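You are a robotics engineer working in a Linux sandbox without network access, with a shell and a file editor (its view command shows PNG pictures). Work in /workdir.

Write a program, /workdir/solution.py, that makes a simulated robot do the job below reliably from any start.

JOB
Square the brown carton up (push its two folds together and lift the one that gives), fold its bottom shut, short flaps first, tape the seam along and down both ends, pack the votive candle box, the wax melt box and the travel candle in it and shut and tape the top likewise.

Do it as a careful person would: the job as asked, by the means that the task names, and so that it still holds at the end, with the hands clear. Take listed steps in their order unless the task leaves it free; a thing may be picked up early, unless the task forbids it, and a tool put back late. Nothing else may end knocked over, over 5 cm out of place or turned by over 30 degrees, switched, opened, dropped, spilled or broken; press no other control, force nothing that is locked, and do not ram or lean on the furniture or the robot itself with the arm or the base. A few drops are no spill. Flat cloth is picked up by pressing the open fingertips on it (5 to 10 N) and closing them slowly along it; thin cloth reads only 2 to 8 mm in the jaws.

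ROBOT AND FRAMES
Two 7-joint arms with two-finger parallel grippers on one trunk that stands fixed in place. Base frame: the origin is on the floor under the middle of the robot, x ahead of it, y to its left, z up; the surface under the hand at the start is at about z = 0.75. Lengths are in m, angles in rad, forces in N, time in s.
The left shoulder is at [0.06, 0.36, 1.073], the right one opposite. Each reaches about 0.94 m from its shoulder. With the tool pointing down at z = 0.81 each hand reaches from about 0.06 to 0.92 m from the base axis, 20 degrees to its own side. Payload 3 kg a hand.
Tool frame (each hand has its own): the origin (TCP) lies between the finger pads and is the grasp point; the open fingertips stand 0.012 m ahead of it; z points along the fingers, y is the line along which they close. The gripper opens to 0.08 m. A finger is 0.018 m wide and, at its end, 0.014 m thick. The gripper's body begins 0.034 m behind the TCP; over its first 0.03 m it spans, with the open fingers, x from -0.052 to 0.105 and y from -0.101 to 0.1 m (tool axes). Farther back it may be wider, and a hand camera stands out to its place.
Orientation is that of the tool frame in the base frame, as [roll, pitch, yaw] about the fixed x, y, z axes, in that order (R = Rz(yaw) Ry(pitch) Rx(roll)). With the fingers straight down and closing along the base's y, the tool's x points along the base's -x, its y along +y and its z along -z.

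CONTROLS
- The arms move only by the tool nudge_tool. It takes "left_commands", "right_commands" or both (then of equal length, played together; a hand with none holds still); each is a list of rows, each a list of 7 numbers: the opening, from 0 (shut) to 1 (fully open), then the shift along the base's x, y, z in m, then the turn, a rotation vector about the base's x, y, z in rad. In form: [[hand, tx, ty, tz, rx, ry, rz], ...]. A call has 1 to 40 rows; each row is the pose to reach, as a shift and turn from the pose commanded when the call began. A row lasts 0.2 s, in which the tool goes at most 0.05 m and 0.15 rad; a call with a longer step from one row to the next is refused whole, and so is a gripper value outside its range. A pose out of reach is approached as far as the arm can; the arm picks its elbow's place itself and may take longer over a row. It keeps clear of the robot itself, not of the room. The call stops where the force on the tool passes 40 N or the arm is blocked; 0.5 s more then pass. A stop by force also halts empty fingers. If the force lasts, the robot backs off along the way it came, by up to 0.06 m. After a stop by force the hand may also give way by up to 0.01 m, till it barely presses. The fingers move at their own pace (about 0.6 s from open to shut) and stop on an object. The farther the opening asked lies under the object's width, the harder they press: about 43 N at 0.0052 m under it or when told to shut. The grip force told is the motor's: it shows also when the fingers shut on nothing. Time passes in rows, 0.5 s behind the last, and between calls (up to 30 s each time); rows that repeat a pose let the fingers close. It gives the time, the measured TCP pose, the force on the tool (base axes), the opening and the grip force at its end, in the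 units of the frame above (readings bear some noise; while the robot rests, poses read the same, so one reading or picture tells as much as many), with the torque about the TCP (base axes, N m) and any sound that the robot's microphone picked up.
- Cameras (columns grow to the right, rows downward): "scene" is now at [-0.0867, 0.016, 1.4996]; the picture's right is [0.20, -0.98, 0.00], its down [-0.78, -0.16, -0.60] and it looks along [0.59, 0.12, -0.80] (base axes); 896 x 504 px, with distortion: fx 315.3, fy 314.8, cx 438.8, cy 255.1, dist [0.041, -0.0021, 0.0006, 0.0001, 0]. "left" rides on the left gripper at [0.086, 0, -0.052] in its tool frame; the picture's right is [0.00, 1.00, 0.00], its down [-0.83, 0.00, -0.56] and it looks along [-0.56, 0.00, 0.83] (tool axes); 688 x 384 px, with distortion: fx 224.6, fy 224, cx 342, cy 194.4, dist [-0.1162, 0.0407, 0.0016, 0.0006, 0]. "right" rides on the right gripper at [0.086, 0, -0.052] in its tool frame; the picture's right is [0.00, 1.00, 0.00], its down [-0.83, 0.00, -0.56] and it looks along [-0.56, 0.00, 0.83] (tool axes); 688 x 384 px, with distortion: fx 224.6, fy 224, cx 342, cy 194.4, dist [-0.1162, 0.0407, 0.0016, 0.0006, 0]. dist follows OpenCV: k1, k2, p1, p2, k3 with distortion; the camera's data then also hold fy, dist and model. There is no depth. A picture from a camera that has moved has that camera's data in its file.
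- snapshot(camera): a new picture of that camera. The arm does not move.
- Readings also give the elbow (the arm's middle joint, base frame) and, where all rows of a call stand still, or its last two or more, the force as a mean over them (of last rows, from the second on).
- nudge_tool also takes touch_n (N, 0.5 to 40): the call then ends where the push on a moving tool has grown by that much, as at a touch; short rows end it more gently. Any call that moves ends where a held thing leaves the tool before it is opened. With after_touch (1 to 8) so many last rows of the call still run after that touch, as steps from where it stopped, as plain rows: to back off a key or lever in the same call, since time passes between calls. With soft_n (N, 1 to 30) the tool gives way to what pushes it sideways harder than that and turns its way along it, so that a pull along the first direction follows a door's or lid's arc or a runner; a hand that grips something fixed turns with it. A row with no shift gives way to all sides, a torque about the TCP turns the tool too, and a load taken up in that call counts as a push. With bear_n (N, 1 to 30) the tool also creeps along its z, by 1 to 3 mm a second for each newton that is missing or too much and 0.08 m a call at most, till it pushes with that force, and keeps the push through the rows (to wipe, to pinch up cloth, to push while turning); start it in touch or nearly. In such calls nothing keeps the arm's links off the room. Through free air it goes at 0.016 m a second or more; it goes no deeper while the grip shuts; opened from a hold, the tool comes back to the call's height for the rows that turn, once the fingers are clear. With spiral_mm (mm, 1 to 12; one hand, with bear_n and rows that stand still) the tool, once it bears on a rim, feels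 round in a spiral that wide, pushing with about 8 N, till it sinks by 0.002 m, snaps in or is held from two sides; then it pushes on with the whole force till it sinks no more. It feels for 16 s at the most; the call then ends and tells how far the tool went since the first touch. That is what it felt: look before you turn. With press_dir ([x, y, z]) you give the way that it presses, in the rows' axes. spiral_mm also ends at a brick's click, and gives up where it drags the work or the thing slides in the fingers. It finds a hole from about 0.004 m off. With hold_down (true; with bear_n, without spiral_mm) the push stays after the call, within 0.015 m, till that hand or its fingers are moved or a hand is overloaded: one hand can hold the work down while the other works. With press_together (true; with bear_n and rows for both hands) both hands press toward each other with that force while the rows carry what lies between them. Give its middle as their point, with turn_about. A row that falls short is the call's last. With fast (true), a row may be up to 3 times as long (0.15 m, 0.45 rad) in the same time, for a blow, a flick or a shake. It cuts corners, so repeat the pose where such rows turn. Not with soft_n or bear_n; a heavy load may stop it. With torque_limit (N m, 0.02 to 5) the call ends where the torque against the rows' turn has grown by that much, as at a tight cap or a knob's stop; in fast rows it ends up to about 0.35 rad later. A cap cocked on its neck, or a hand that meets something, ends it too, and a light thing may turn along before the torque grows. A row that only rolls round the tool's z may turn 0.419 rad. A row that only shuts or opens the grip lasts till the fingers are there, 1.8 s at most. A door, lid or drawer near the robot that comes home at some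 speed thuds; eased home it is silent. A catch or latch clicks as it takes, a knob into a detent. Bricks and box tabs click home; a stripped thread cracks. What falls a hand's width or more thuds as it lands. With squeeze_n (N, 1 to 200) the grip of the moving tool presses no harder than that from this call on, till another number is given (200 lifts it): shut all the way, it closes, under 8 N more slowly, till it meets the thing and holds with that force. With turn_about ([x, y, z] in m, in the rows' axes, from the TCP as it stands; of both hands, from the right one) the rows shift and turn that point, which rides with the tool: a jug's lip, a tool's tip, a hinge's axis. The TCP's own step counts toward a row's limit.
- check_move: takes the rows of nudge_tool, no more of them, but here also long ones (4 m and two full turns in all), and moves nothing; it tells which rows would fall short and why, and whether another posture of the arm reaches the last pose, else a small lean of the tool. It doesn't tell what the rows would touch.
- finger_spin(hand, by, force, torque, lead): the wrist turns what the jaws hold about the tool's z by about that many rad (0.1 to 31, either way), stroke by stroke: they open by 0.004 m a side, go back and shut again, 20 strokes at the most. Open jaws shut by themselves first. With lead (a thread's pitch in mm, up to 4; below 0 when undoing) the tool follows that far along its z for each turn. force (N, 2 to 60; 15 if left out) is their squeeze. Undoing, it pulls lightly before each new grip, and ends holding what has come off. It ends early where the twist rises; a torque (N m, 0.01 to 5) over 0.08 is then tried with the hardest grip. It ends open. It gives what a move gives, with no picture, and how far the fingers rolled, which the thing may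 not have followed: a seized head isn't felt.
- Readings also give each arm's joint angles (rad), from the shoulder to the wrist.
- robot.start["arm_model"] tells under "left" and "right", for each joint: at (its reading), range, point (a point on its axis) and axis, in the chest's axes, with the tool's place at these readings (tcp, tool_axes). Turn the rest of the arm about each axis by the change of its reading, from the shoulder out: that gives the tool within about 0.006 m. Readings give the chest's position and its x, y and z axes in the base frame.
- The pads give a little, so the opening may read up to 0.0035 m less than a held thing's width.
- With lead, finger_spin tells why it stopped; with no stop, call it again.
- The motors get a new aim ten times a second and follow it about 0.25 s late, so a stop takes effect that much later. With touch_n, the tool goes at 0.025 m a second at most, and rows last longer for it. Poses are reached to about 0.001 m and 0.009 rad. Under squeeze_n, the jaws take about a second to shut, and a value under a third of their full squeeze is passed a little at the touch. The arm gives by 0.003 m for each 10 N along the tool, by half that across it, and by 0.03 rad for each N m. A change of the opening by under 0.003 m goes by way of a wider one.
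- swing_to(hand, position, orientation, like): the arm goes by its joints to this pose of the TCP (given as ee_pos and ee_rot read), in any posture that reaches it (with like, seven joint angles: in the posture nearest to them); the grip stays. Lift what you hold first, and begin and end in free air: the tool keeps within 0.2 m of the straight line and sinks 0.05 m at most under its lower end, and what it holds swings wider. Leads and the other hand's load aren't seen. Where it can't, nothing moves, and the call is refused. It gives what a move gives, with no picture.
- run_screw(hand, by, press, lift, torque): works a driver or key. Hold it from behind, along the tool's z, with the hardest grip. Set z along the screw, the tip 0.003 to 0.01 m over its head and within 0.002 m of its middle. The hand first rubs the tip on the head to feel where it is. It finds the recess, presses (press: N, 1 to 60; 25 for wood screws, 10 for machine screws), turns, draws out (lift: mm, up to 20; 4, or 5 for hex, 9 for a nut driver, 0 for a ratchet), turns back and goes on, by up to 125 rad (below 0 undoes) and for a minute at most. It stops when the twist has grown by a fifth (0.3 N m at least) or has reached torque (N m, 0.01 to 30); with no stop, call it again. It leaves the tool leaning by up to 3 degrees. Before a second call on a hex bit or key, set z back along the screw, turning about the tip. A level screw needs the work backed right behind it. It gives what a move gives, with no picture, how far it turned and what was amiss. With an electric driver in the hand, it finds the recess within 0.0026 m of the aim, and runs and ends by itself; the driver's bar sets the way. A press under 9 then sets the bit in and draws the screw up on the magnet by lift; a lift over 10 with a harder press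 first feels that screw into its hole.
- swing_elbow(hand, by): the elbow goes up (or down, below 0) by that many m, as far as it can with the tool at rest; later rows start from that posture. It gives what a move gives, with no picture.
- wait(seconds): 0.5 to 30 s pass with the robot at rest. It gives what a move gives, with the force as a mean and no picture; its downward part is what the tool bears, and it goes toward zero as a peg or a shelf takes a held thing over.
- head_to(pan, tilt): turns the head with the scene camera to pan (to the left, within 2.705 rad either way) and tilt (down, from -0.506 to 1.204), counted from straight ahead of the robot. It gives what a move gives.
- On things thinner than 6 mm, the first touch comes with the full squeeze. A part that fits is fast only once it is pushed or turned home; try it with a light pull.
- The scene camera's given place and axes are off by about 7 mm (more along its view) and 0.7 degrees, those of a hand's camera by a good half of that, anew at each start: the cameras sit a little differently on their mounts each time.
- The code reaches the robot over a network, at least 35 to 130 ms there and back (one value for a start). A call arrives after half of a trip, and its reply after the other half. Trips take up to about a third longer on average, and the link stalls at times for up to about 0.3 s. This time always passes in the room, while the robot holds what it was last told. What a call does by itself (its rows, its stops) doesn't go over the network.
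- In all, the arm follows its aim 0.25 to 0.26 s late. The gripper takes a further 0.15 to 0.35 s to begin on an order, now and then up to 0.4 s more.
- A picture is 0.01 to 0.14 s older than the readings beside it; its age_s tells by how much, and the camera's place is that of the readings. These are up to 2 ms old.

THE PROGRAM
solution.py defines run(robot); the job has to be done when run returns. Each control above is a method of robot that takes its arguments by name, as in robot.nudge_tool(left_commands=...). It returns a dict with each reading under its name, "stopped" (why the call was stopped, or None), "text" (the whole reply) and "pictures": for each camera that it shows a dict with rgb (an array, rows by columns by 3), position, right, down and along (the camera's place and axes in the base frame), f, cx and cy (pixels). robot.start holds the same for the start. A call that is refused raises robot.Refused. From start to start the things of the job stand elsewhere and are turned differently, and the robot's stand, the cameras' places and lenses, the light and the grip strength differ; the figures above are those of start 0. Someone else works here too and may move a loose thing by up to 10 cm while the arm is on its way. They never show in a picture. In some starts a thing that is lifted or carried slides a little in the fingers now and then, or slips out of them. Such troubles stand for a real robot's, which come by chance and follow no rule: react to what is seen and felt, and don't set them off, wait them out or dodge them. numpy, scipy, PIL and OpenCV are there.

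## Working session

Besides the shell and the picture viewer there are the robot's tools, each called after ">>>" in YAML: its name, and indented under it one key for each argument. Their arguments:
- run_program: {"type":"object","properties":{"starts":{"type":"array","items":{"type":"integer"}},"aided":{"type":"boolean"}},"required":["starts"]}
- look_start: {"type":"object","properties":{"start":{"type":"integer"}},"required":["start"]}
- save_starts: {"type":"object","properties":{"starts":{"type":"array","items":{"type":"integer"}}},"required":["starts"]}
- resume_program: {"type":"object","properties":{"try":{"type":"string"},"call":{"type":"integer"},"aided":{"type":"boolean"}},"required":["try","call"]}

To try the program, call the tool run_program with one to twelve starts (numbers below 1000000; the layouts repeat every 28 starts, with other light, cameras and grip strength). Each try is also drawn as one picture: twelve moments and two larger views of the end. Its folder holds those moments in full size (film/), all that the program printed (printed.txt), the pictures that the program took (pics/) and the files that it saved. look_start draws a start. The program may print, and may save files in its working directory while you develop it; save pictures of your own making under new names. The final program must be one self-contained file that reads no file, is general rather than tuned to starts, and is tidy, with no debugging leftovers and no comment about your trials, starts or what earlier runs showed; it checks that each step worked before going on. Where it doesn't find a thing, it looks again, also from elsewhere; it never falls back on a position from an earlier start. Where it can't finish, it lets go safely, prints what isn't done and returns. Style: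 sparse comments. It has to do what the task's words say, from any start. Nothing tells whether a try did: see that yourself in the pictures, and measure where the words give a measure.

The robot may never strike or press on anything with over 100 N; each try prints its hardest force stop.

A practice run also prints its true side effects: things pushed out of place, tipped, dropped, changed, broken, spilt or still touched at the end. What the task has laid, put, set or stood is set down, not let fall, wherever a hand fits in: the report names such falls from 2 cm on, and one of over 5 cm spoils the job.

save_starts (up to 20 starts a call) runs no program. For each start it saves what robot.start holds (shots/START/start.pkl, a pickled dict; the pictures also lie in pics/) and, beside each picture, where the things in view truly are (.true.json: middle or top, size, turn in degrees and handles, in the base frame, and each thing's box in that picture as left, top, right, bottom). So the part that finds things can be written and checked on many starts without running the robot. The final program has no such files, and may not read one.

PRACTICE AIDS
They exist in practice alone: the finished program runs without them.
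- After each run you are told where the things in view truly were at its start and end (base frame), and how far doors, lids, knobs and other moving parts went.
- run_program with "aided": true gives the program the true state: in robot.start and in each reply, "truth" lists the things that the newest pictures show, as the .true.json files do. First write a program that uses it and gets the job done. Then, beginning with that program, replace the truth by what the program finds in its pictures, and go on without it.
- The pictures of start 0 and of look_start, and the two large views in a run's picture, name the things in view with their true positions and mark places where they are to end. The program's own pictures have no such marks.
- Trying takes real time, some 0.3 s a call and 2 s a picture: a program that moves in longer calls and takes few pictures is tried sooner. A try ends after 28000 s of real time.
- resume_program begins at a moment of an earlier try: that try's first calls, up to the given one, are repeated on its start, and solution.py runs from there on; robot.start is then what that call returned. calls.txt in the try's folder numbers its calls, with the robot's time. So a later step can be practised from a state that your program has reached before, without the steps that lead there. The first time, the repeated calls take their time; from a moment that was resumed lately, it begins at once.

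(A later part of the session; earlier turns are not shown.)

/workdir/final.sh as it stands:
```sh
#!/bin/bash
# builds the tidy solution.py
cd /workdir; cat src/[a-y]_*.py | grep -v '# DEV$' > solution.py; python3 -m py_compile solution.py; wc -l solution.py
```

```bash
cd /workdir && ./final.sh && wc solution.py && grep -n "DEV\|print(" solution.py | head -30
```

```text
2411 solution.py
  2411  15208 126850 solution.py
1876:                print(f'Trouble in {step.__name__}: {trouble}')
1978:                print('The tape does not run along the seam and down both ends.')
2411:        print('Not done:', ', '.join(job.undone()))
```

>>> run_program:
  starts: [116,117,118,119,120,121,122,123]

```text
start 116: the program ran to its end; ended at 930 s after 645 calls; force stops 0; side effects: none; picture: runs/085_start116/film.png
truly, at the start (base frame, m): brown carton middle [0.587, 0.207, 0.752], turned 8.0 degrees; votive candle box middle [0.61, 0.389, 0.77], turned 157.0 degrees; brown carton inside top [0.593, 0.165, 0.823], turned 8.0 degrees; wax melt box middle [0.5, 0.371, 0.764], turned -123.0 degrees; travel candle middle [0.832, 0.422, 0.77], turned -133.0 degrees; brown carton left bottom flap middle [0.568, 0.123, 0.758], turned to 0.0 degrees (shut 90.0, open 0.0); brown carton left top flap middle [0.546, 0.282, 0.758], turned to 0.0 degrees (shut 90.0, open 0.0); brown carton front bottom flap middle [0.599, 0.123, 0.752], turned to 0.0 degrees (shut 90.0, open 0.0); brown carton front top flap middle [0.575, 0.29, 0.752], turned to 0.0 degrees (shut 90.0, open 0.0); red tape gun middle [0.662, -0.098, 0.779], turned -3.0 degrees; brown carton left wall middle [0.557, 0.202, 0.758], turned to 2.0 degrees (shut 90.0, open 0.0)
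truly, at the end (base frame, m): brown carton middle [0.594, 0.012, 0.8], turned -176.0 degrees; brown carton right top flap middle [0.52, 0.081, 0.844], turned to 89.9 degrees (shut 90.0, open 0.0); brown carton back top flap middle [0.581, 0.12, 0.848], turned to 90.2 degrees (shut 90.0, open 0.0); brown carton front top flap middle [0.592, 0.048, 0.848], turned to 90.2 degrees (shut 90.0, open 0.0); brown carton right wall middle [0.484, 0.078, 0.8], turned to 87.3 degrees (shut 90.0, open 0.0); brown carton left top flap middle [0.652, 0.086, 0.844], turned to 89.9 degrees (shut 90.0, open 0.0); brown carton back wall middle [0.578, 0.155, 0.8], turned to 92.7 degrees (shut 90.0, open 0.0); brown carton left wall middle [0.688, 0.09, 0.8], turned to 87.3 degrees (shut 90.0, open 0.0); red tape gun middle [0.658, -0.118, 0.779], turned -9.0 degrees
truly, parts that move: brown carton left bottom flap turns from 90 (shut) to 0 (open) degrees: 0 at the start, 0 to 105.8 on the way, 89.7 at the end; brown carton left top flap turns from 90 (shut) to 0 (open) degrees: 0 at the start, 0 to 103.7 on the way, 89.9 at the end; brown carton front bottom flap turns from 90 (shut) to 0 (open) degrees: 0 at the start, -1.6 to 90.4 on the way, 90 at the end; brown carton front top flap turns from 90 (shut) to 0 (open) degrees: 0 at the start, -93 to 90.4 on the way, 90.2 at the end; brown carton left wall turns from 90 (shut) to 0 (open) degrees: 2 at the start, 2 to 135 on the way, 87.3 at the end; brown carton back bottom flap turns from 90 (shut) to 0 (open) degrees: 0 at the start, -1.5 to 90.3 on the way, 90 at the end; brown carton back wall turns from 90 (shut) to 0 (open) degrees: 178 at the start, 45 to 178 on the way, 92.7 at the end; brown carton back top flap turns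 from 90 (shut) to 0 (open) degrees: 0 at the start, -92.5 to 90.3 on the way, 90.2 at the end

start 117: the program ran to its end; ended at 1036 s after 688 calls; force stops 0; side effects: none; picture: runs/085_start117/film.png
truly, at the start (base frame, m): votive candle box middle [0.44, 0.51, 0.77], turned 68.0 degrees; brown carton inside top [0.458, 0.238, 0.823], turned -113.0 degrees; wax melt box middle [0.334, 0.348, 0.764], turned 91.0 degrees; travel candle middle [0.552, 0.426, 0.77], turned 35.0 degrees; brown carton back top flap middle [0.521, 0.06, 0.761], turned to 0.0 degrees (shut 90.0, open 0.0); brown carton back wall middle [0.443, 0.093, 0.761], turned to 178.0 degrees (shut 90.0, open 0.0); brown carton back bottom flap middle [0.366, 0.125, 0.761], turned to 0.0 degrees (shut 90.0, open 0.0); red tape gun middle [0.451, -0.164, 0.779], turned 11.0 degrees; brown carton left bottom flap middle [0.435, 0.28, 0.758], turned to 0.0 degrees (shut 90.0, open 0.0); brown carton front top flap middle [0.575, 0.189, 0.752], turned to 0.0 degrees (shut 90.0, open 0.0); brown carton front bottom flap middle [0.42, 0.254, 0.752], turned to 0.0 degrees (shut 90.0, open 0.0); brown carton left top flap middle [0.583, 0.219, 0.758], turned to 0.0 degrees (shut 90.0, open 0.0); brown carton left wall middle [0.509, 0.25, 0.758], turned to 2.0 degrees (shut 90.0, open 0.0); carton leaflet middle [0.806, 0.164, 0.883], turned -95.0 degrees
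truly, at the end (base frame, m): brown carton middle [0.487, 0.01, 0.8], turned -177.0 degrees; brown carton right top flap middle [0.415, 0.08, 0.844], turned to 89.9 degrees (shut 90.0, open 0.0); brown carton back top flap middle [0.476, 0.118, 0.848], turned to 90.2 degrees (shut 90.0, open 0.0); brown carton front top flap middle [0.486, 0.046, 0.848], turned to 90.2 degrees (shut 90.0, open 0.0); brown carton right wall middle [0.379, 0.077, 0.8], turned to 87.3 degrees (shut 90.0, open 0.0); brown carton left top flap middle [0.547, 0.083, 0.844], turned to 89.9 degrees (shut 90.0, open 0.0); brown carton back wall middle [0.474, 0.153, 0.8], turned to 92.7 degrees (shut 90.0, open 0.0); red tape gun middle [0.451, -0.164, 0.779], turned 9.0 degrees
truly, parts that move: brown carton back top flap turns from 90 (shut) to 0 (open) degrees: 0 at the start, -93.6 to 90.3 on the way, 90.2 at the end; brown carton back wall turns from 90 (shut) to 0 (open) degrees: 178 at the start, 45 to 178 on the way, 92.7 at the end; brown carton back bottom flap turns from 90 (shut) to 0 (open) degrees: 0 at the start, -1.1 to 90.3 on the way, 90 at the end; brown carton left bottom flap turns from 90 (shut) to 0 (open) degrees: 0 at the start, 0 to 107.1 on the way, 89.7 at the end; brown carton front top flap turns from 90 (shut) to 0 (open) degrees: 0 at the start, -92.6 to 90.4 on the way, 90.2 at the end; brown carton front bottom flap turns from 90 (shut) to 0 (open) degrees: 0 at the start, -1.7 to 90.4 on the way, 90 at the end; brown carton left top flap turns from 90 (shut) to 0 (open) degrees: 0 at the start, -0.2 to 103.5 on the way, 89.9 at the end; brown carton left wall turns from 90 (shut) to 0 (open) degrees: 2 at the start, 2 to 135 on the way, 87.3 at the end
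Trouble in seal: stopped in row 19 (right hand): the held thing left the tool; the commanded pose is now the measured one

start 118: the program ran to its end; ended at 895 s after 600 calls; force stops 0; side effects: none; picture: runs/085_start118/film.png
truly, at the start (base frame, m): votive candle box middle [0.42, 0.435, 0.77], turned -66.0 degrees; brown carton inside top [0.554, 0.168, 0.823], turned -129.0 degrees; wax melt box middle [0.602, 0.33, 0.764], turned 1.0 degrees; travel candle middle [0.53, 0.424, 0.77], turned -40.0 degrees; brown carton back top flap middle [0.563, -0.02, 0.761], turned to 0.0 degrees (shut 90.0, open 0.0); brown carton front top flap middle [0.652, 0.088, 0.752], turned to 0.0 degrees (shut 90.0, open 0.0); brown carton left top flap middle [0.668, 0.114, 0.758], turned to 0.0 degrees (shut 90.0, open 0.0); brown carton back wall middle [0.498, 0.033, 0.761], turned to 178.0 degrees (shut 90.0, open 0.0); red tape gun middle [0.521, -0.21, 0.779], turned 14.0 degrees; brown carton right wall middle [0.479, 0.009, 0.754], turned to 2.0 degrees (shut 90.0, open 0.0); brown carton left wall middle [0.606, 0.165, 0.758], turned to 2.0 degrees (shut 90.0, open 0.0); carton leaflet middle [0.848, 0.18, 0.883], turned -83.0 degrees; brown carton back bottom flap middle [0.433, 0.086, 0.761], turned to 0.0 degrees (shut 90.0, open 0.0); brown carton right bottom flap middle [0.417, 0.06, 0.754], turned to -0.0 degrees (shut 90.0, open 0.0); brown carton front bottom flap middle [0.522, 0.194, 0.752], turned to 0.0 degrees (shut 90.0, open 0.0); brown carton left bottom flap middle [0.544, 0.215, 0.758], turned to 0.0 degrees (shut 90.0, open 0.0)
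truly, at the end (base frame, m): brown carton middle [0.517, 0.012, 0.8], turned -176.0 degrees; brown carton right top flap middle [0.443, 0.081, 0.844], turned to 89.8 degrees (shut 90.0, open 0.0); brown carton back top flap middle [0.504, 0.119, 0.848], turned to 90.2 degrees (shut 90.0, open 0.0); brown carton front top flap middle [0.515, 0.047, 0.848], turned to 90.2 degrees (shut 90.0, open 0.0); brown carton right wall middle [0.408, 0.077, 0.8], turned to 87.3 degrees (shut 90.0, open 0.0); brown carton left top flap middle [0.576, 0.086, 0.844], turned to 89.8 degrees (shut 90.0, open 0.0); brown carton back wall middle [0.502, 0.155, 0.8], turned to 92.7 degrees (shut 90.0, open 0.0); red tape gun middle [0.528, -0.206, 0.779], turned 14.0 degrees
truly, parts that move: brown carton back top flap turns from 90 (shut) to 0 (open) degrees: 0 at the start, -93.1 to 90.3 on the way, 90.2 at the end; brown carton front top flap turns from 90 (shut) to 0 (open) degrees: 0 at the start, -92.3 to 90.4 on the way, 90.2 at the end; brown carton left top flap turns from 90 (shut) to 0 (open) degrees: 0 at the start, 0 to 103.2 on the way, 89.8 at the end; brown carton back wall turns from 90 (shut) to 0 (open) degrees: 178 at the start, 45 to 178 on the way, 92.7 at the end; brown carton right wall turns from 90 (shut) to 0 (open) degrees: 2 at the start, 2 to 90.9 on the way, 87.3 at the end; brown carton left wall turns from 90 (shut) to 0 (open) degrees: 2 at the start, 2 to 135 on the way, 87.3 at the end; brown carton back bottom flap turns from 90 (shut) to 0 (open) degrees: 0 at the start, -1.5 to 90.3 on the way, 90 at the end; brown carton right bottom flap turns from 90 (shut) to 0 (open) degrees: -0 at the start, -0 to 106.3 on the way, 89.7 at the end

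start 119: the program ran to its end; ended at 841 s after 599 calls; force stops 0; side effects: none; picture: runs/085_start119/film.png
truly, at the start (base frame, m): brown carton middle [0.476, 0.154, 0.752], turned -85.0 degrees; votive candle box middle [0.67, 0.336, 0.77], turned 17.0 degrees; brown carton inside top [0.434, 0.151, 0.823], turned -85.0 degrees; wax melt box middle [0.447, 0.32, 0.764], turned 153.0 degrees; travel candle middle [0.531, 0.444, 0.77], turned 160.0 degrees; brown carton back top flap middle [0.572, 0.022, 0.761], turned to 0.0 degrees (shut 90.0, open 0.0); brown carton back wall middle [0.488, 0.015, 0.761], turned to 178.0 degrees (shut 90.0, open 0.0); carton leaflet middle [0.834, 0.084, 0.883], turned -90.0 degrees; brown carton front top flap middle [0.56, 0.161, 0.752], turned to 0.0 degrees (shut 90.0, open 0.0); brown carton left top flap middle [0.554, 0.191, 0.758], turned to 0.0 degrees (shut 90.0, open 0.0); brown carton back bottom flap middle [0.405, 0.008, 0.761], turned to 0.0 degrees (shut 90.0, open 0.0); brown carton left wall middle [0.474, 0.185, 0.758], turned to 2.0 degrees (shut 90.0, open 0.0); brown carton left bottom flap middle [0.394, 0.178, 0.758], turned to 0.0 degrees (shut 90.0, open 0.0); red tape gun middle [0.654, -0.218, 0.779], turned 0.0 degrees; brown carton front bottom flap middle [0.393, 0.148, 0.752], turned to 0.0 degrees (shut 90.0, open 0.0)
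truly, at the end (base frame, m): brown carton middle [0.502, 0.027, 0.8], turned -177.0 degrees; brown carton right top flap middle [0.43, 0.097, 0.844], turned to 89.8 degrees (shut 90.0, open 0.0); brown carton back top flap middle [0.491, 0.135, 0.848], turned to 90.1 degrees (shut 90.0, open 0.0); brown carton front top flap middle [0.501, 0.063, 0.848], turned to 90.1 degrees (shut 90.0, open 0.0); brown carton right wall middle [0.394, 0.094, 0.8], turned to 87.2 degrees (shut 90.0, open 0.0); brown carton left top flap middle [0.562, 0.101, 0.844], turned to 89.8 degrees (shut 90.0, open 0.0); brown carton back wall middle [0.489, 0.171, 0.8], turned to 92.8 degrees (shut 90.0, open 0.0)
truly, parts that move: brown carton back top flap turns from 90 (shut) to 0 (open) degrees: 0 at the start, -93.5 to 90.3 on the way, 90.1 at the end; brown carton back wall turns from 90 (shut) to 0 (open) degrees: 178 at the start, 45 to 178 on the way, 92.8 at the end; brown carton front top flap turns from 90 (shut) to 0 (open) degrees: 0 at the start, -92.6 to 90.4 on the way, 90.1 at the end; brown carton left top flap turns from 90 (shut) to 0 (open) degrees: 0 at the start, 0 to 102.3 on the way, 89.8 at the end; brown carton back bottom flap turns from 90 (shut) to 0 (open) degrees: 0 at the start, -1.5 to 90.3 on the way, 90 at the end; brown carton left wall turns from 90 (shut) to 0 (open) degrees: 2 at the start, 2 to 135.1 on the way, 87.2 at the end; brown carton left bottom flap turns from 90 (shut) to 0 (open) degrees: 0 at the start, 0 to 105.8 on the way, 89.7 at the end; brown carton front bottom flap turns from 90 (shut) to 0 (open) degrees: 0 at the start, -1.7 to 90.4 on the way, 90 at the end

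start 120: the program ran to its end; ended at 1354 s after 908 calls; force stops 0; side effects: none; picture: runs/085_start120/film.png
truly, at the start (base frame, m): votive candle box middle [0.524, 0.444, 0.77], turned -107.0 degrees; brown carton inside top [0.643, 0.209, 0.823], turned -121.0 degrees; wax melt box middle [0.766, 0.359, 0.764], turned 40.0 degrees; travel candle middle [0.729, 0.481, 0.77], turned -144.0 degrees; brown carton right bottom flap middle [0.524, 0.082, 0.754], turned to -0.0 degrees (shut 90.0, open 0.0); brown carton back bottom flap middle [0.536, 0.11, 0.761], turned to 0.0 degrees (shut 90.0, open 0.0); brown carton back wall middle [0.608, 0.067, 0.761], turned to 178.0 degrees (shut 90.0, open 0.0); brown carton back top flap middle [0.68, 0.024, 0.761], turned to 0.0 degrees (shut 90.0, open 0.0); brown carton front bottom flap middle [0.607, 0.23, 0.752], turned to 0.0 degrees (shut 90.0, open 0.0); red tape gun middle [0.659, -0.163, 0.779], turned 5.0 degrees; brown carton left bottom flap middle [0.626, 0.254, 0.758], turned to 0.0 degrees (shut 90.0, open 0.0); brown carton left wall middle [0.695, 0.213, 0.758], turned to 2.0 degrees (shut 90.0, open 0.0); brown carton left top flap middle [0.764, 0.172, 0.758], turned to 0.0 degrees (shut 90.0, open 0.0)
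truly, at the end (base frame, m): brown carton middle [0.586, -0.009, 0.8], turned -176.0 degrees; brown carton right top flap middle [0.512, 0.06, 0.844], turned to 89.8 degrees (shut 90.0, open 0.0); brown carton back top flap middle [0.572, 0.098, 0.848], turned to 90.1 degrees (shut 90.0, open 0.0); brown carton front top flap middle [0.583, 0.027, 0.848], turned to 90.1 degrees (shut 90.0, open 0.0); brown carton right wall middle [0.476, 0.056, 0.8], turned to 87.3 degrees (shut 90.0, open 0.0); brown carton left top flap middle [0.644, 0.065, 0.844], turned to 89.8 degrees (shut 90.0, open 0.0); brown carton back wall middle [0.57, 0.134, 0.8], turned to 92.7 degrees (shut 90.0, open 0.0); red tape gun middle [0.687, -0.19, 0.779], turned 6.0 degrees
truly, parts that move: brown carton right bottom flap turns from 90 (shut) to 0 (open) degrees: -0 at the start, -0 to 104.1 on the way, 89.7 at the end; brown carton back bottom flap turns from 90 (shut) to 0 (open) degrees: 0 at the start, -1.4 to 90.3 on the way, 90 at the end; brown carton back wall turns from 90 (shut) to 0 (open) degrees: 178 at the start, 45 to 178 on the way, 92.7 at the end; brown carton back top flap turns from 90 (shut) to 0 (open) degrees: 0 at the start, -93.3 to 90.4 on the way, 90.1 at the end; brown carton front bottom flap turns from 90 (shut) to 0 (open) degrees: 0 at the start, -1.7 to 90.4 on the way, 90 at the end; brown carton left bottom flap turns from 90 (shut) to 0 (open) degrees: 0 at the start, 0 to 104.8 on the way, 89.7 at the end; brown carton left wall turns from 90 (shut) to 0 (open) degrees: 2 at the start, 2 to 135 on the way, 87.3 at the end; brown carton left top flap turns from 90 (shut) to 0 (open) degrees: 0 at the start, 0 to 102.1 on the way, 89.8 at the end
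Trouble in seal: the tape gun slipped out
The tape does not run along the seam and down both ends.
Trouble in seal: a hand fell short of its place

start 121: the program ran to its end; ended at 1128 s after 739 calls; force stops 0; side effects: none; picture: runs/085_start121/film.png
truly, at the start (base frame, m): votive candle box middle [0.43, 0.395, 0.77], turned 58.0 degrees; brown carton inside top [0.398, 0.16, 0.823], turned -90.0 degrees; wax melt box middle [0.338, 0.453, 0.764], turned 93.0 degrees; travel candle middle [0.626, 0.402, 0.77], turned 110.0 degrees; brown carton back wall middle [0.44, 0.02, 0.761], turned to 178.0 degrees (shut 90.0, open 0.0); brown carton back bottom flap middle [0.356, 0.02, 0.761], turned to 0.0 degrees (shut 90.0, open 0.0); brown carton back top flap middle [0.524, 0.02, 0.761], turned to 0.0 degrees (shut 90.0, open 0.0); brown carton front bottom flap middle [0.356, 0.16, 0.752], turned to 0.0 degrees (shut 90.0, open 0.0); brown carton left wall middle [0.44, 0.19, 0.758], turned to 2.0 degrees (shut 90.0, open 0.0); brown carton left bottom flap middle [0.36, 0.19, 0.758], turned to 0.0 degrees (shut 90.0, open 0.0); brown carton front top flap middle [0.524, 0.16, 0.752], turned to 0.0 degrees (shut 90.0, open 0.0); brown carton left top flap middle [0.52, 0.19, 0.758], turned to 0.0 degrees (shut 90.0, open 0.0); red tape gun middle [0.459, -0.213, 0.779], turned 5.0 degrees; carton leaflet middle [0.769, 0.09, 0.883], turned -90.0 degrees
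truly, at the end (base frame, m): brown carton middle [0.458, 0.173, 0.8], turned 2.0 degrees; brown carton left top flap middle [0.397, 0.1, 0.844], turned to 89.9 degrees (shut 90.0, open 0.0); brown carton front top flap middle [0.459, 0.137, 0.848], turned to 90.2 degrees (shut 90.0, open 0.0); brown carton back top flap middle [0.468, 0.065, 0.848], turned to 90.1 degrees (shut 90.0, open 0.0); brown carton left wall middle [0.362, 0.097, 0.8], turned to 87.3 degrees (shut 90.0, open 0.0); brown carton right top flap middle [0.529, 0.102, 0.844], turned to 89.9 degrees (shut 90.0, open 0.0); brown carton back wall middle [0.469, 0.029, 0.8], turned to 92.7 degrees (shut 90.0, open 0.0); brown carton right wall middle [0.565, 0.105, 0.8], turned to 87.3 degrees (shut 90.0, open 0.0); red tape gun middle [0.461, -0.214, 0.779], turned 6.0 degrees; carton leaflet middle [0.769, 0.09, 0.883], turned -90.0 degrees
truly, parts that move: brown carton back wall turns from 90 (shut) to 0 (open) degrees: 178 at the start, 45 to 178 on the way, 92.7 at the end; brown carton back bottom flap turns from 90 (shut) to 0 (open) degrees: 0 at the start, -1.7 to 90.4 on the way, 90 at the end; brown carton back top flap turns from 90 (shut) to 0 (open) degrees: 0 at the start, -92.7 to 90.4 on the way, 90.1 at the end; brown carton front bottom flap turns from 90 (shut) to 0 (open) degrees: 0 at the start, -1.5 to 90.3 on the way, 90 at the end; brown carton left wall turns from 90 (shut) to 0 (open) degrees: 2 at the start, 2 to 135 on the way, 87.3 at the end; brown carton left bottom flap turns from 90 (shut) to 0 (open) degrees: 0 at the start, 0 to 106.5 on the way, 89.7 at the end; brown carton front top flap turns from 90 (shut) to 0 (open) degrees: 0 at the start, -94 to 90.3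 on the way, 90.2 at the end; brown carton left top flap turns from 90 (shut) to 0 (open) degrees: 0 at the start, 0 to 101.5 on the way, 89.9 at the end
Trouble in square: there is no clear way for the left arm
Trouble in pack: the wax melt box could not be gripped
Trouble in pack: the wax melt box could not be gripped
Trouble in pack: the wax melt box could not be gripped

start 122: the program ran to its end; ended at 1017 s after 676 calls; force stops 1, the hardest at 46 N; side effects: none; picture: runs/085_start122/film.png
truly, at the start (base frame, m): brown carton middle [0.469, 0.281, 0.752], turned -89.0 degrees; votive candle box middle [0.482, 0.477, 0.77], turned 93.0 degrees; brown carton inside top [0.427, 0.28, 0.823], turned -89.0 degrees; wax melt box middle [0.411, 0.637, 0.764], turned 116.0 degrees; travel candle middle [0.563, 0.586, 0.77], turned 147.0 degrees; brown carton back top flap middle [0.556, 0.142, 0.761], turned to 0.0 degrees (shut 90.0, open 0.0); red tape gun middle [0.444, -0.112, 0.779], turned -3.0 degrees; brown carton back wall middle [0.472, 0.141, 0.761], turned to 178.0 degrees (shut 90.0, open 0.0); carton leaflet middle [0.7, 0.195, 0.883], turned -88.0 degrees; brown carton right bottom flap middle [0.392, 0.109, 0.754], turned to -0.0 degrees (shut 90.0, open 0.0); brown carton back bottom flap middle [0.388, 0.139, 0.761], turned to 0.0 degrees (shut 90.0, open 0.0); brown carton left wall middle [0.469, 0.311, 0.758], turned to 2.0 degrees (shut 90.0, open 0.0); brown carton front top flap middle [0.553, 0.282, 0.752], turned to 0.0 degrees (shut 90.0, open 0.0); brown carton left bottom flap middle [0.389, 0.31, 0.758], turned to 0.0 degrees (shut 90.0, open 0.0); brown carton left top flap middle [0.549,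 0.312, 0.758], turned to 0.0 degrees (shut 90.0, open 0.0); brown carton front bottom flap middle [0.386, 0.279, 0.752], turned to 0.0 degrees (shut 90.0, open 0.0)
truly, at the end (base frame, m): brown carton middle [0.399, 0.169, 0.8], turned 3.0 degrees; brown carton left top flap middle [0.34, 0.095, 0.844], turned to 89.8 degrees (shut 90.0, open 0.0); brown carton front top flap middle [0.401, 0.133, 0.848], turned to 90.2 degrees (shut 90.0, open 0.0); brown carton back top flap middle [0.411, 0.062, 0.848], turned to 90.0 degrees (shut 90.0, open 0.0); brown carton left wall middle [0.304, 0.091, 0.8], turned to 87.3 degrees (shut 90.0, open 0.0); brown carton right top flap middle [0.472, 0.1, 0.844], turned to 89.8 degrees (shut 90.0, open 0.0); brown carton back wall middle [0.414, 0.026, 0.8], turned to 92.7 degrees (shut 90.0, open 0.0); red tape gun middle [0.446, -0.11, 0.779], turned -3.0 degrees; carton leaflet middle [0.7, 0.195, 0.883], turned -88.0 degrees
truly, parts that move: brown carton back top flap turns from 90 (shut) to 0 (open) degrees: 0 at the start, -94.1 to 90.4 on the way, 90 at the end; brown carton back wall turns from 90 (shut) to 0 (open) degrees: 178 at the start, 45 to 178 on the way, 92.7 at the end; brown carton right bottom flap turns from 90 (shut) to 0 (open) degrees: -0 at the start, -0 to 105 on the way, 89.7 at the end; brown carton back bottom flap turns from 90 (shut) to 0 (open) degrees: 0 at the start, -1.7 to 90.4 on the way, 90 at the end; brown carton left wall turns from 90 (shut) to 0 (open) degrees: 2 at the start, 2 to 135 on the way, 87.3 at the end; brown carton front top flap turns from 90 (shut) to 0 (open) degrees: 0 at the start, -93.7 to 90.4 on the way, 90.2 at the end; brown carton left bottom flap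 turns from 90 (shut) to 0 (open) degrees: 0 at the start, 0 to 104.4 on the way, 89.7 at the end; brown carton left top flap turns from 90 (shut) to 0 (open) degrees: 0 at the start, -0.3 to 102.7 on the way, 89.8 at the end
Trouble in lay_gun: a swing was stopped
Trouble in lay_gun: the tape gun is not back in its place

start 123: the program ran to its end; ended at 909 s after 626 calls; force stops 0; side effects: none; picture: runs/085_start123/film.png
truly, at the start (base frame, m): brown carton middle [0.401, 0.3, 0.752], turned -77.0 degrees; votive candle box middle [0.527, 0.519, 0.77], turned 152.0 degrees; brown carton inside top [0.36, 0.29, 0.823], turned -77.0 degrees; wax melt box middle [0.403, 0.509, 0.764], turned 95.0 degrees; travel candle middle [0.548, 0.617, 0.77], turned 161.0 degrees; brown carton left wall middle [0.395, 0.329, 0.758], turned to 2.0 degrees (shut 90.0, open 0.0); brown carton left top flap middle [0.473, 0.347, 0.758], turned to 0.0 degrees (shut 90.0, open 0.0); brown carton left bottom flap middle [0.317, 0.311, 0.758], turned to 0.0 degrees (shut 90.0, open 0.0); brown carton front top flap middle [0.483, 0.318, 0.752], turned to 0.0 degrees (shut 90.0, open 0.0); brown carton front bottom flap middle [0.32, 0.281, 0.752], turned to 0.0 degrees (shut 90.0, open 0.0); red tape gun middle [0.49, -0.085, 0.779], turned 1.0 degrees; brown carton back bottom flap middle [0.35, 0.145, 0.761], turned to 0.0 degrees (shut 90.0, open 0.0); brown carton back wall middle [0.432, 0.163, 0.761], turned to 178.0 degrees (shut 90.0, open 0.0); brown carton back top flap middle [0.514, 0.182, 0.761], turned to 0.0 degrees (shut 90.0, open 0.0)
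truly, at the end (base frame, m): brown carton middle [0.489, 0.044, 0.8], turned -177.0 degrees; brown carton right top flap middle [0.416, 0.114, 0.844], turned to 89.8 degrees (shut 90.0, open 0.0); brown carton back top flap middle [0.477, 0.152, 0.848], turned to 90.2 degrees (shut 90.0, open 0.0); brown carton front top flap middle [0.487, 0.08, 0.848], turned to 90.2 degrees (shut 90.0, open 0.0); brown carton right wall middle [0.38, 0.111, 0.8], turned to 87.4 degrees (shut 90.0, open 0.0); brown carton left top flap middle [0.548, 0.118, 0.844], turned to 89.8 degrees (shut 90.0, open 0.0); brown carton back wall middle [0.475, 0.187, 0.8], turned to 92.6 degrees (shut 90.0, open 0.0); red tape gun middle [0.502, -0.09, 0.779], turned 0.0 degrees
truly, parts that move: brown carton left wall turns from 90 (shut) to 0 (open) degrees: 2 at the start, 2 to 135 on the way, 87.4 at the end; brown carton left top flap turns from 90 (shut) to 0 (open) degrees: 0 at the start, -0.2 to 103.4 on the way, 89.8 at the end; brown carton left bottom flap turns from 90 (shut) to 0 (open) degrees: 0 at the start, 0 to 106.4 on the way, 89.7 at the end; brown carton front top flap turns from 90 (shut) to 0 (open) degrees: 0 at the start, -92.7 to 90.4 on the way, 90.2 at the end; brown carton front bottom flap turns from 90 (shut) to 0 (open) degrees: 0 at the start, -1.6 to 90.4 on the way, 90 at the end; brown carton back bottom flap turns from 90 (shut) to 0 (open) degrees: 0 at the start, -1.5 to 90.3 on the way, 90 at the end; brown carton back wall turns from 90 (shut) to 0 (open) degrees: 178 at the start, 45 to 178 on the way, 92.6 at the end; brown carton back top flap turns from 90 (shut) to 0 (open) degrees: 0 at the start, -94.4 to 90.3 on the way, 90.2 at the end
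```

```bash
cd /workdir && cp solution.py final_085.py && cp -r src src_085 && cat ver.py && python ver.py 085 116 117 118 119 && ls runs/085_start120 | head -20
```

```text
import sys,glob,json,cv2,numpy as np
rows=[]
for d in sorted(glob.glob(f'runs/{sys.argv[1]}_start*')):
    if sys.argv[2:] and d.split('start')[1] not in sys.argv[2:]: continue
    calls=[l.split()[3] for l in open(d+'/calls.txt')]+['x']
    idx=[i for i,c in enumerate(calls) if c=='snapshot']
    files=sorted((f for f in glob.glob(d+'/pics/*.png') if not f.split('/')[-1].startswith('000_')),key=lambda f:int(f.split('/')[-1].split('_')[0]))
    idx=idx[len(idx)-len(files):]; kind={'b':[],'p':[],'t':[]}; prev=''
    for i,f in zip(idx,files):
        single='snapshot' not in (calls[i-1],calls[i+1]); was,prev=prev,f*single
        if 'scene' in f or not single: continue
        j=json.load(open(f[:-4]+'.json')); z=j['position'][2]
        if 'scene' in was: kind['p'].append(f)
        elif abs(j['along'][2]+0.83)<0.03 and abs(j['right'][2])<0.05 and z>0.95: kind['t' if kind['p'] else 'b'].append(f)
    ims=[]; kind['p']=kind['p'][:1]+kind['p'][-1:]
    for k in 'bpt':
        for f in ([None]*2+kind[k])[-2:]:
            ims.append(np.zeros((230,230,3),np.uint8) if f is None else (255*(cv2.imread(f)[(10 if k=='p' else 125):,229:459][:230]/255)**0.65).astype(np.uint8))
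    r=np.hstack(ims); cv2.putText(r,d.split('start')[1],(4,24),0,0.9,(0,255,255),2); rows.append(r)
if len(rows)%2: rows.append(0*rows[0])
S=np.vstack([np.hstack([a,np.full((230,14,3),255,np.uint8),b]) for a,b in zip(rows[::2],rows[1::2])])
cv2.imwrite('v/a.png',cv2.resize(S,None,fx=0.55,fy=0.55,interpolation=cv2.INTER_AREA))
calls.txt
film
film.png
pics
printed.txt
solution.py
```

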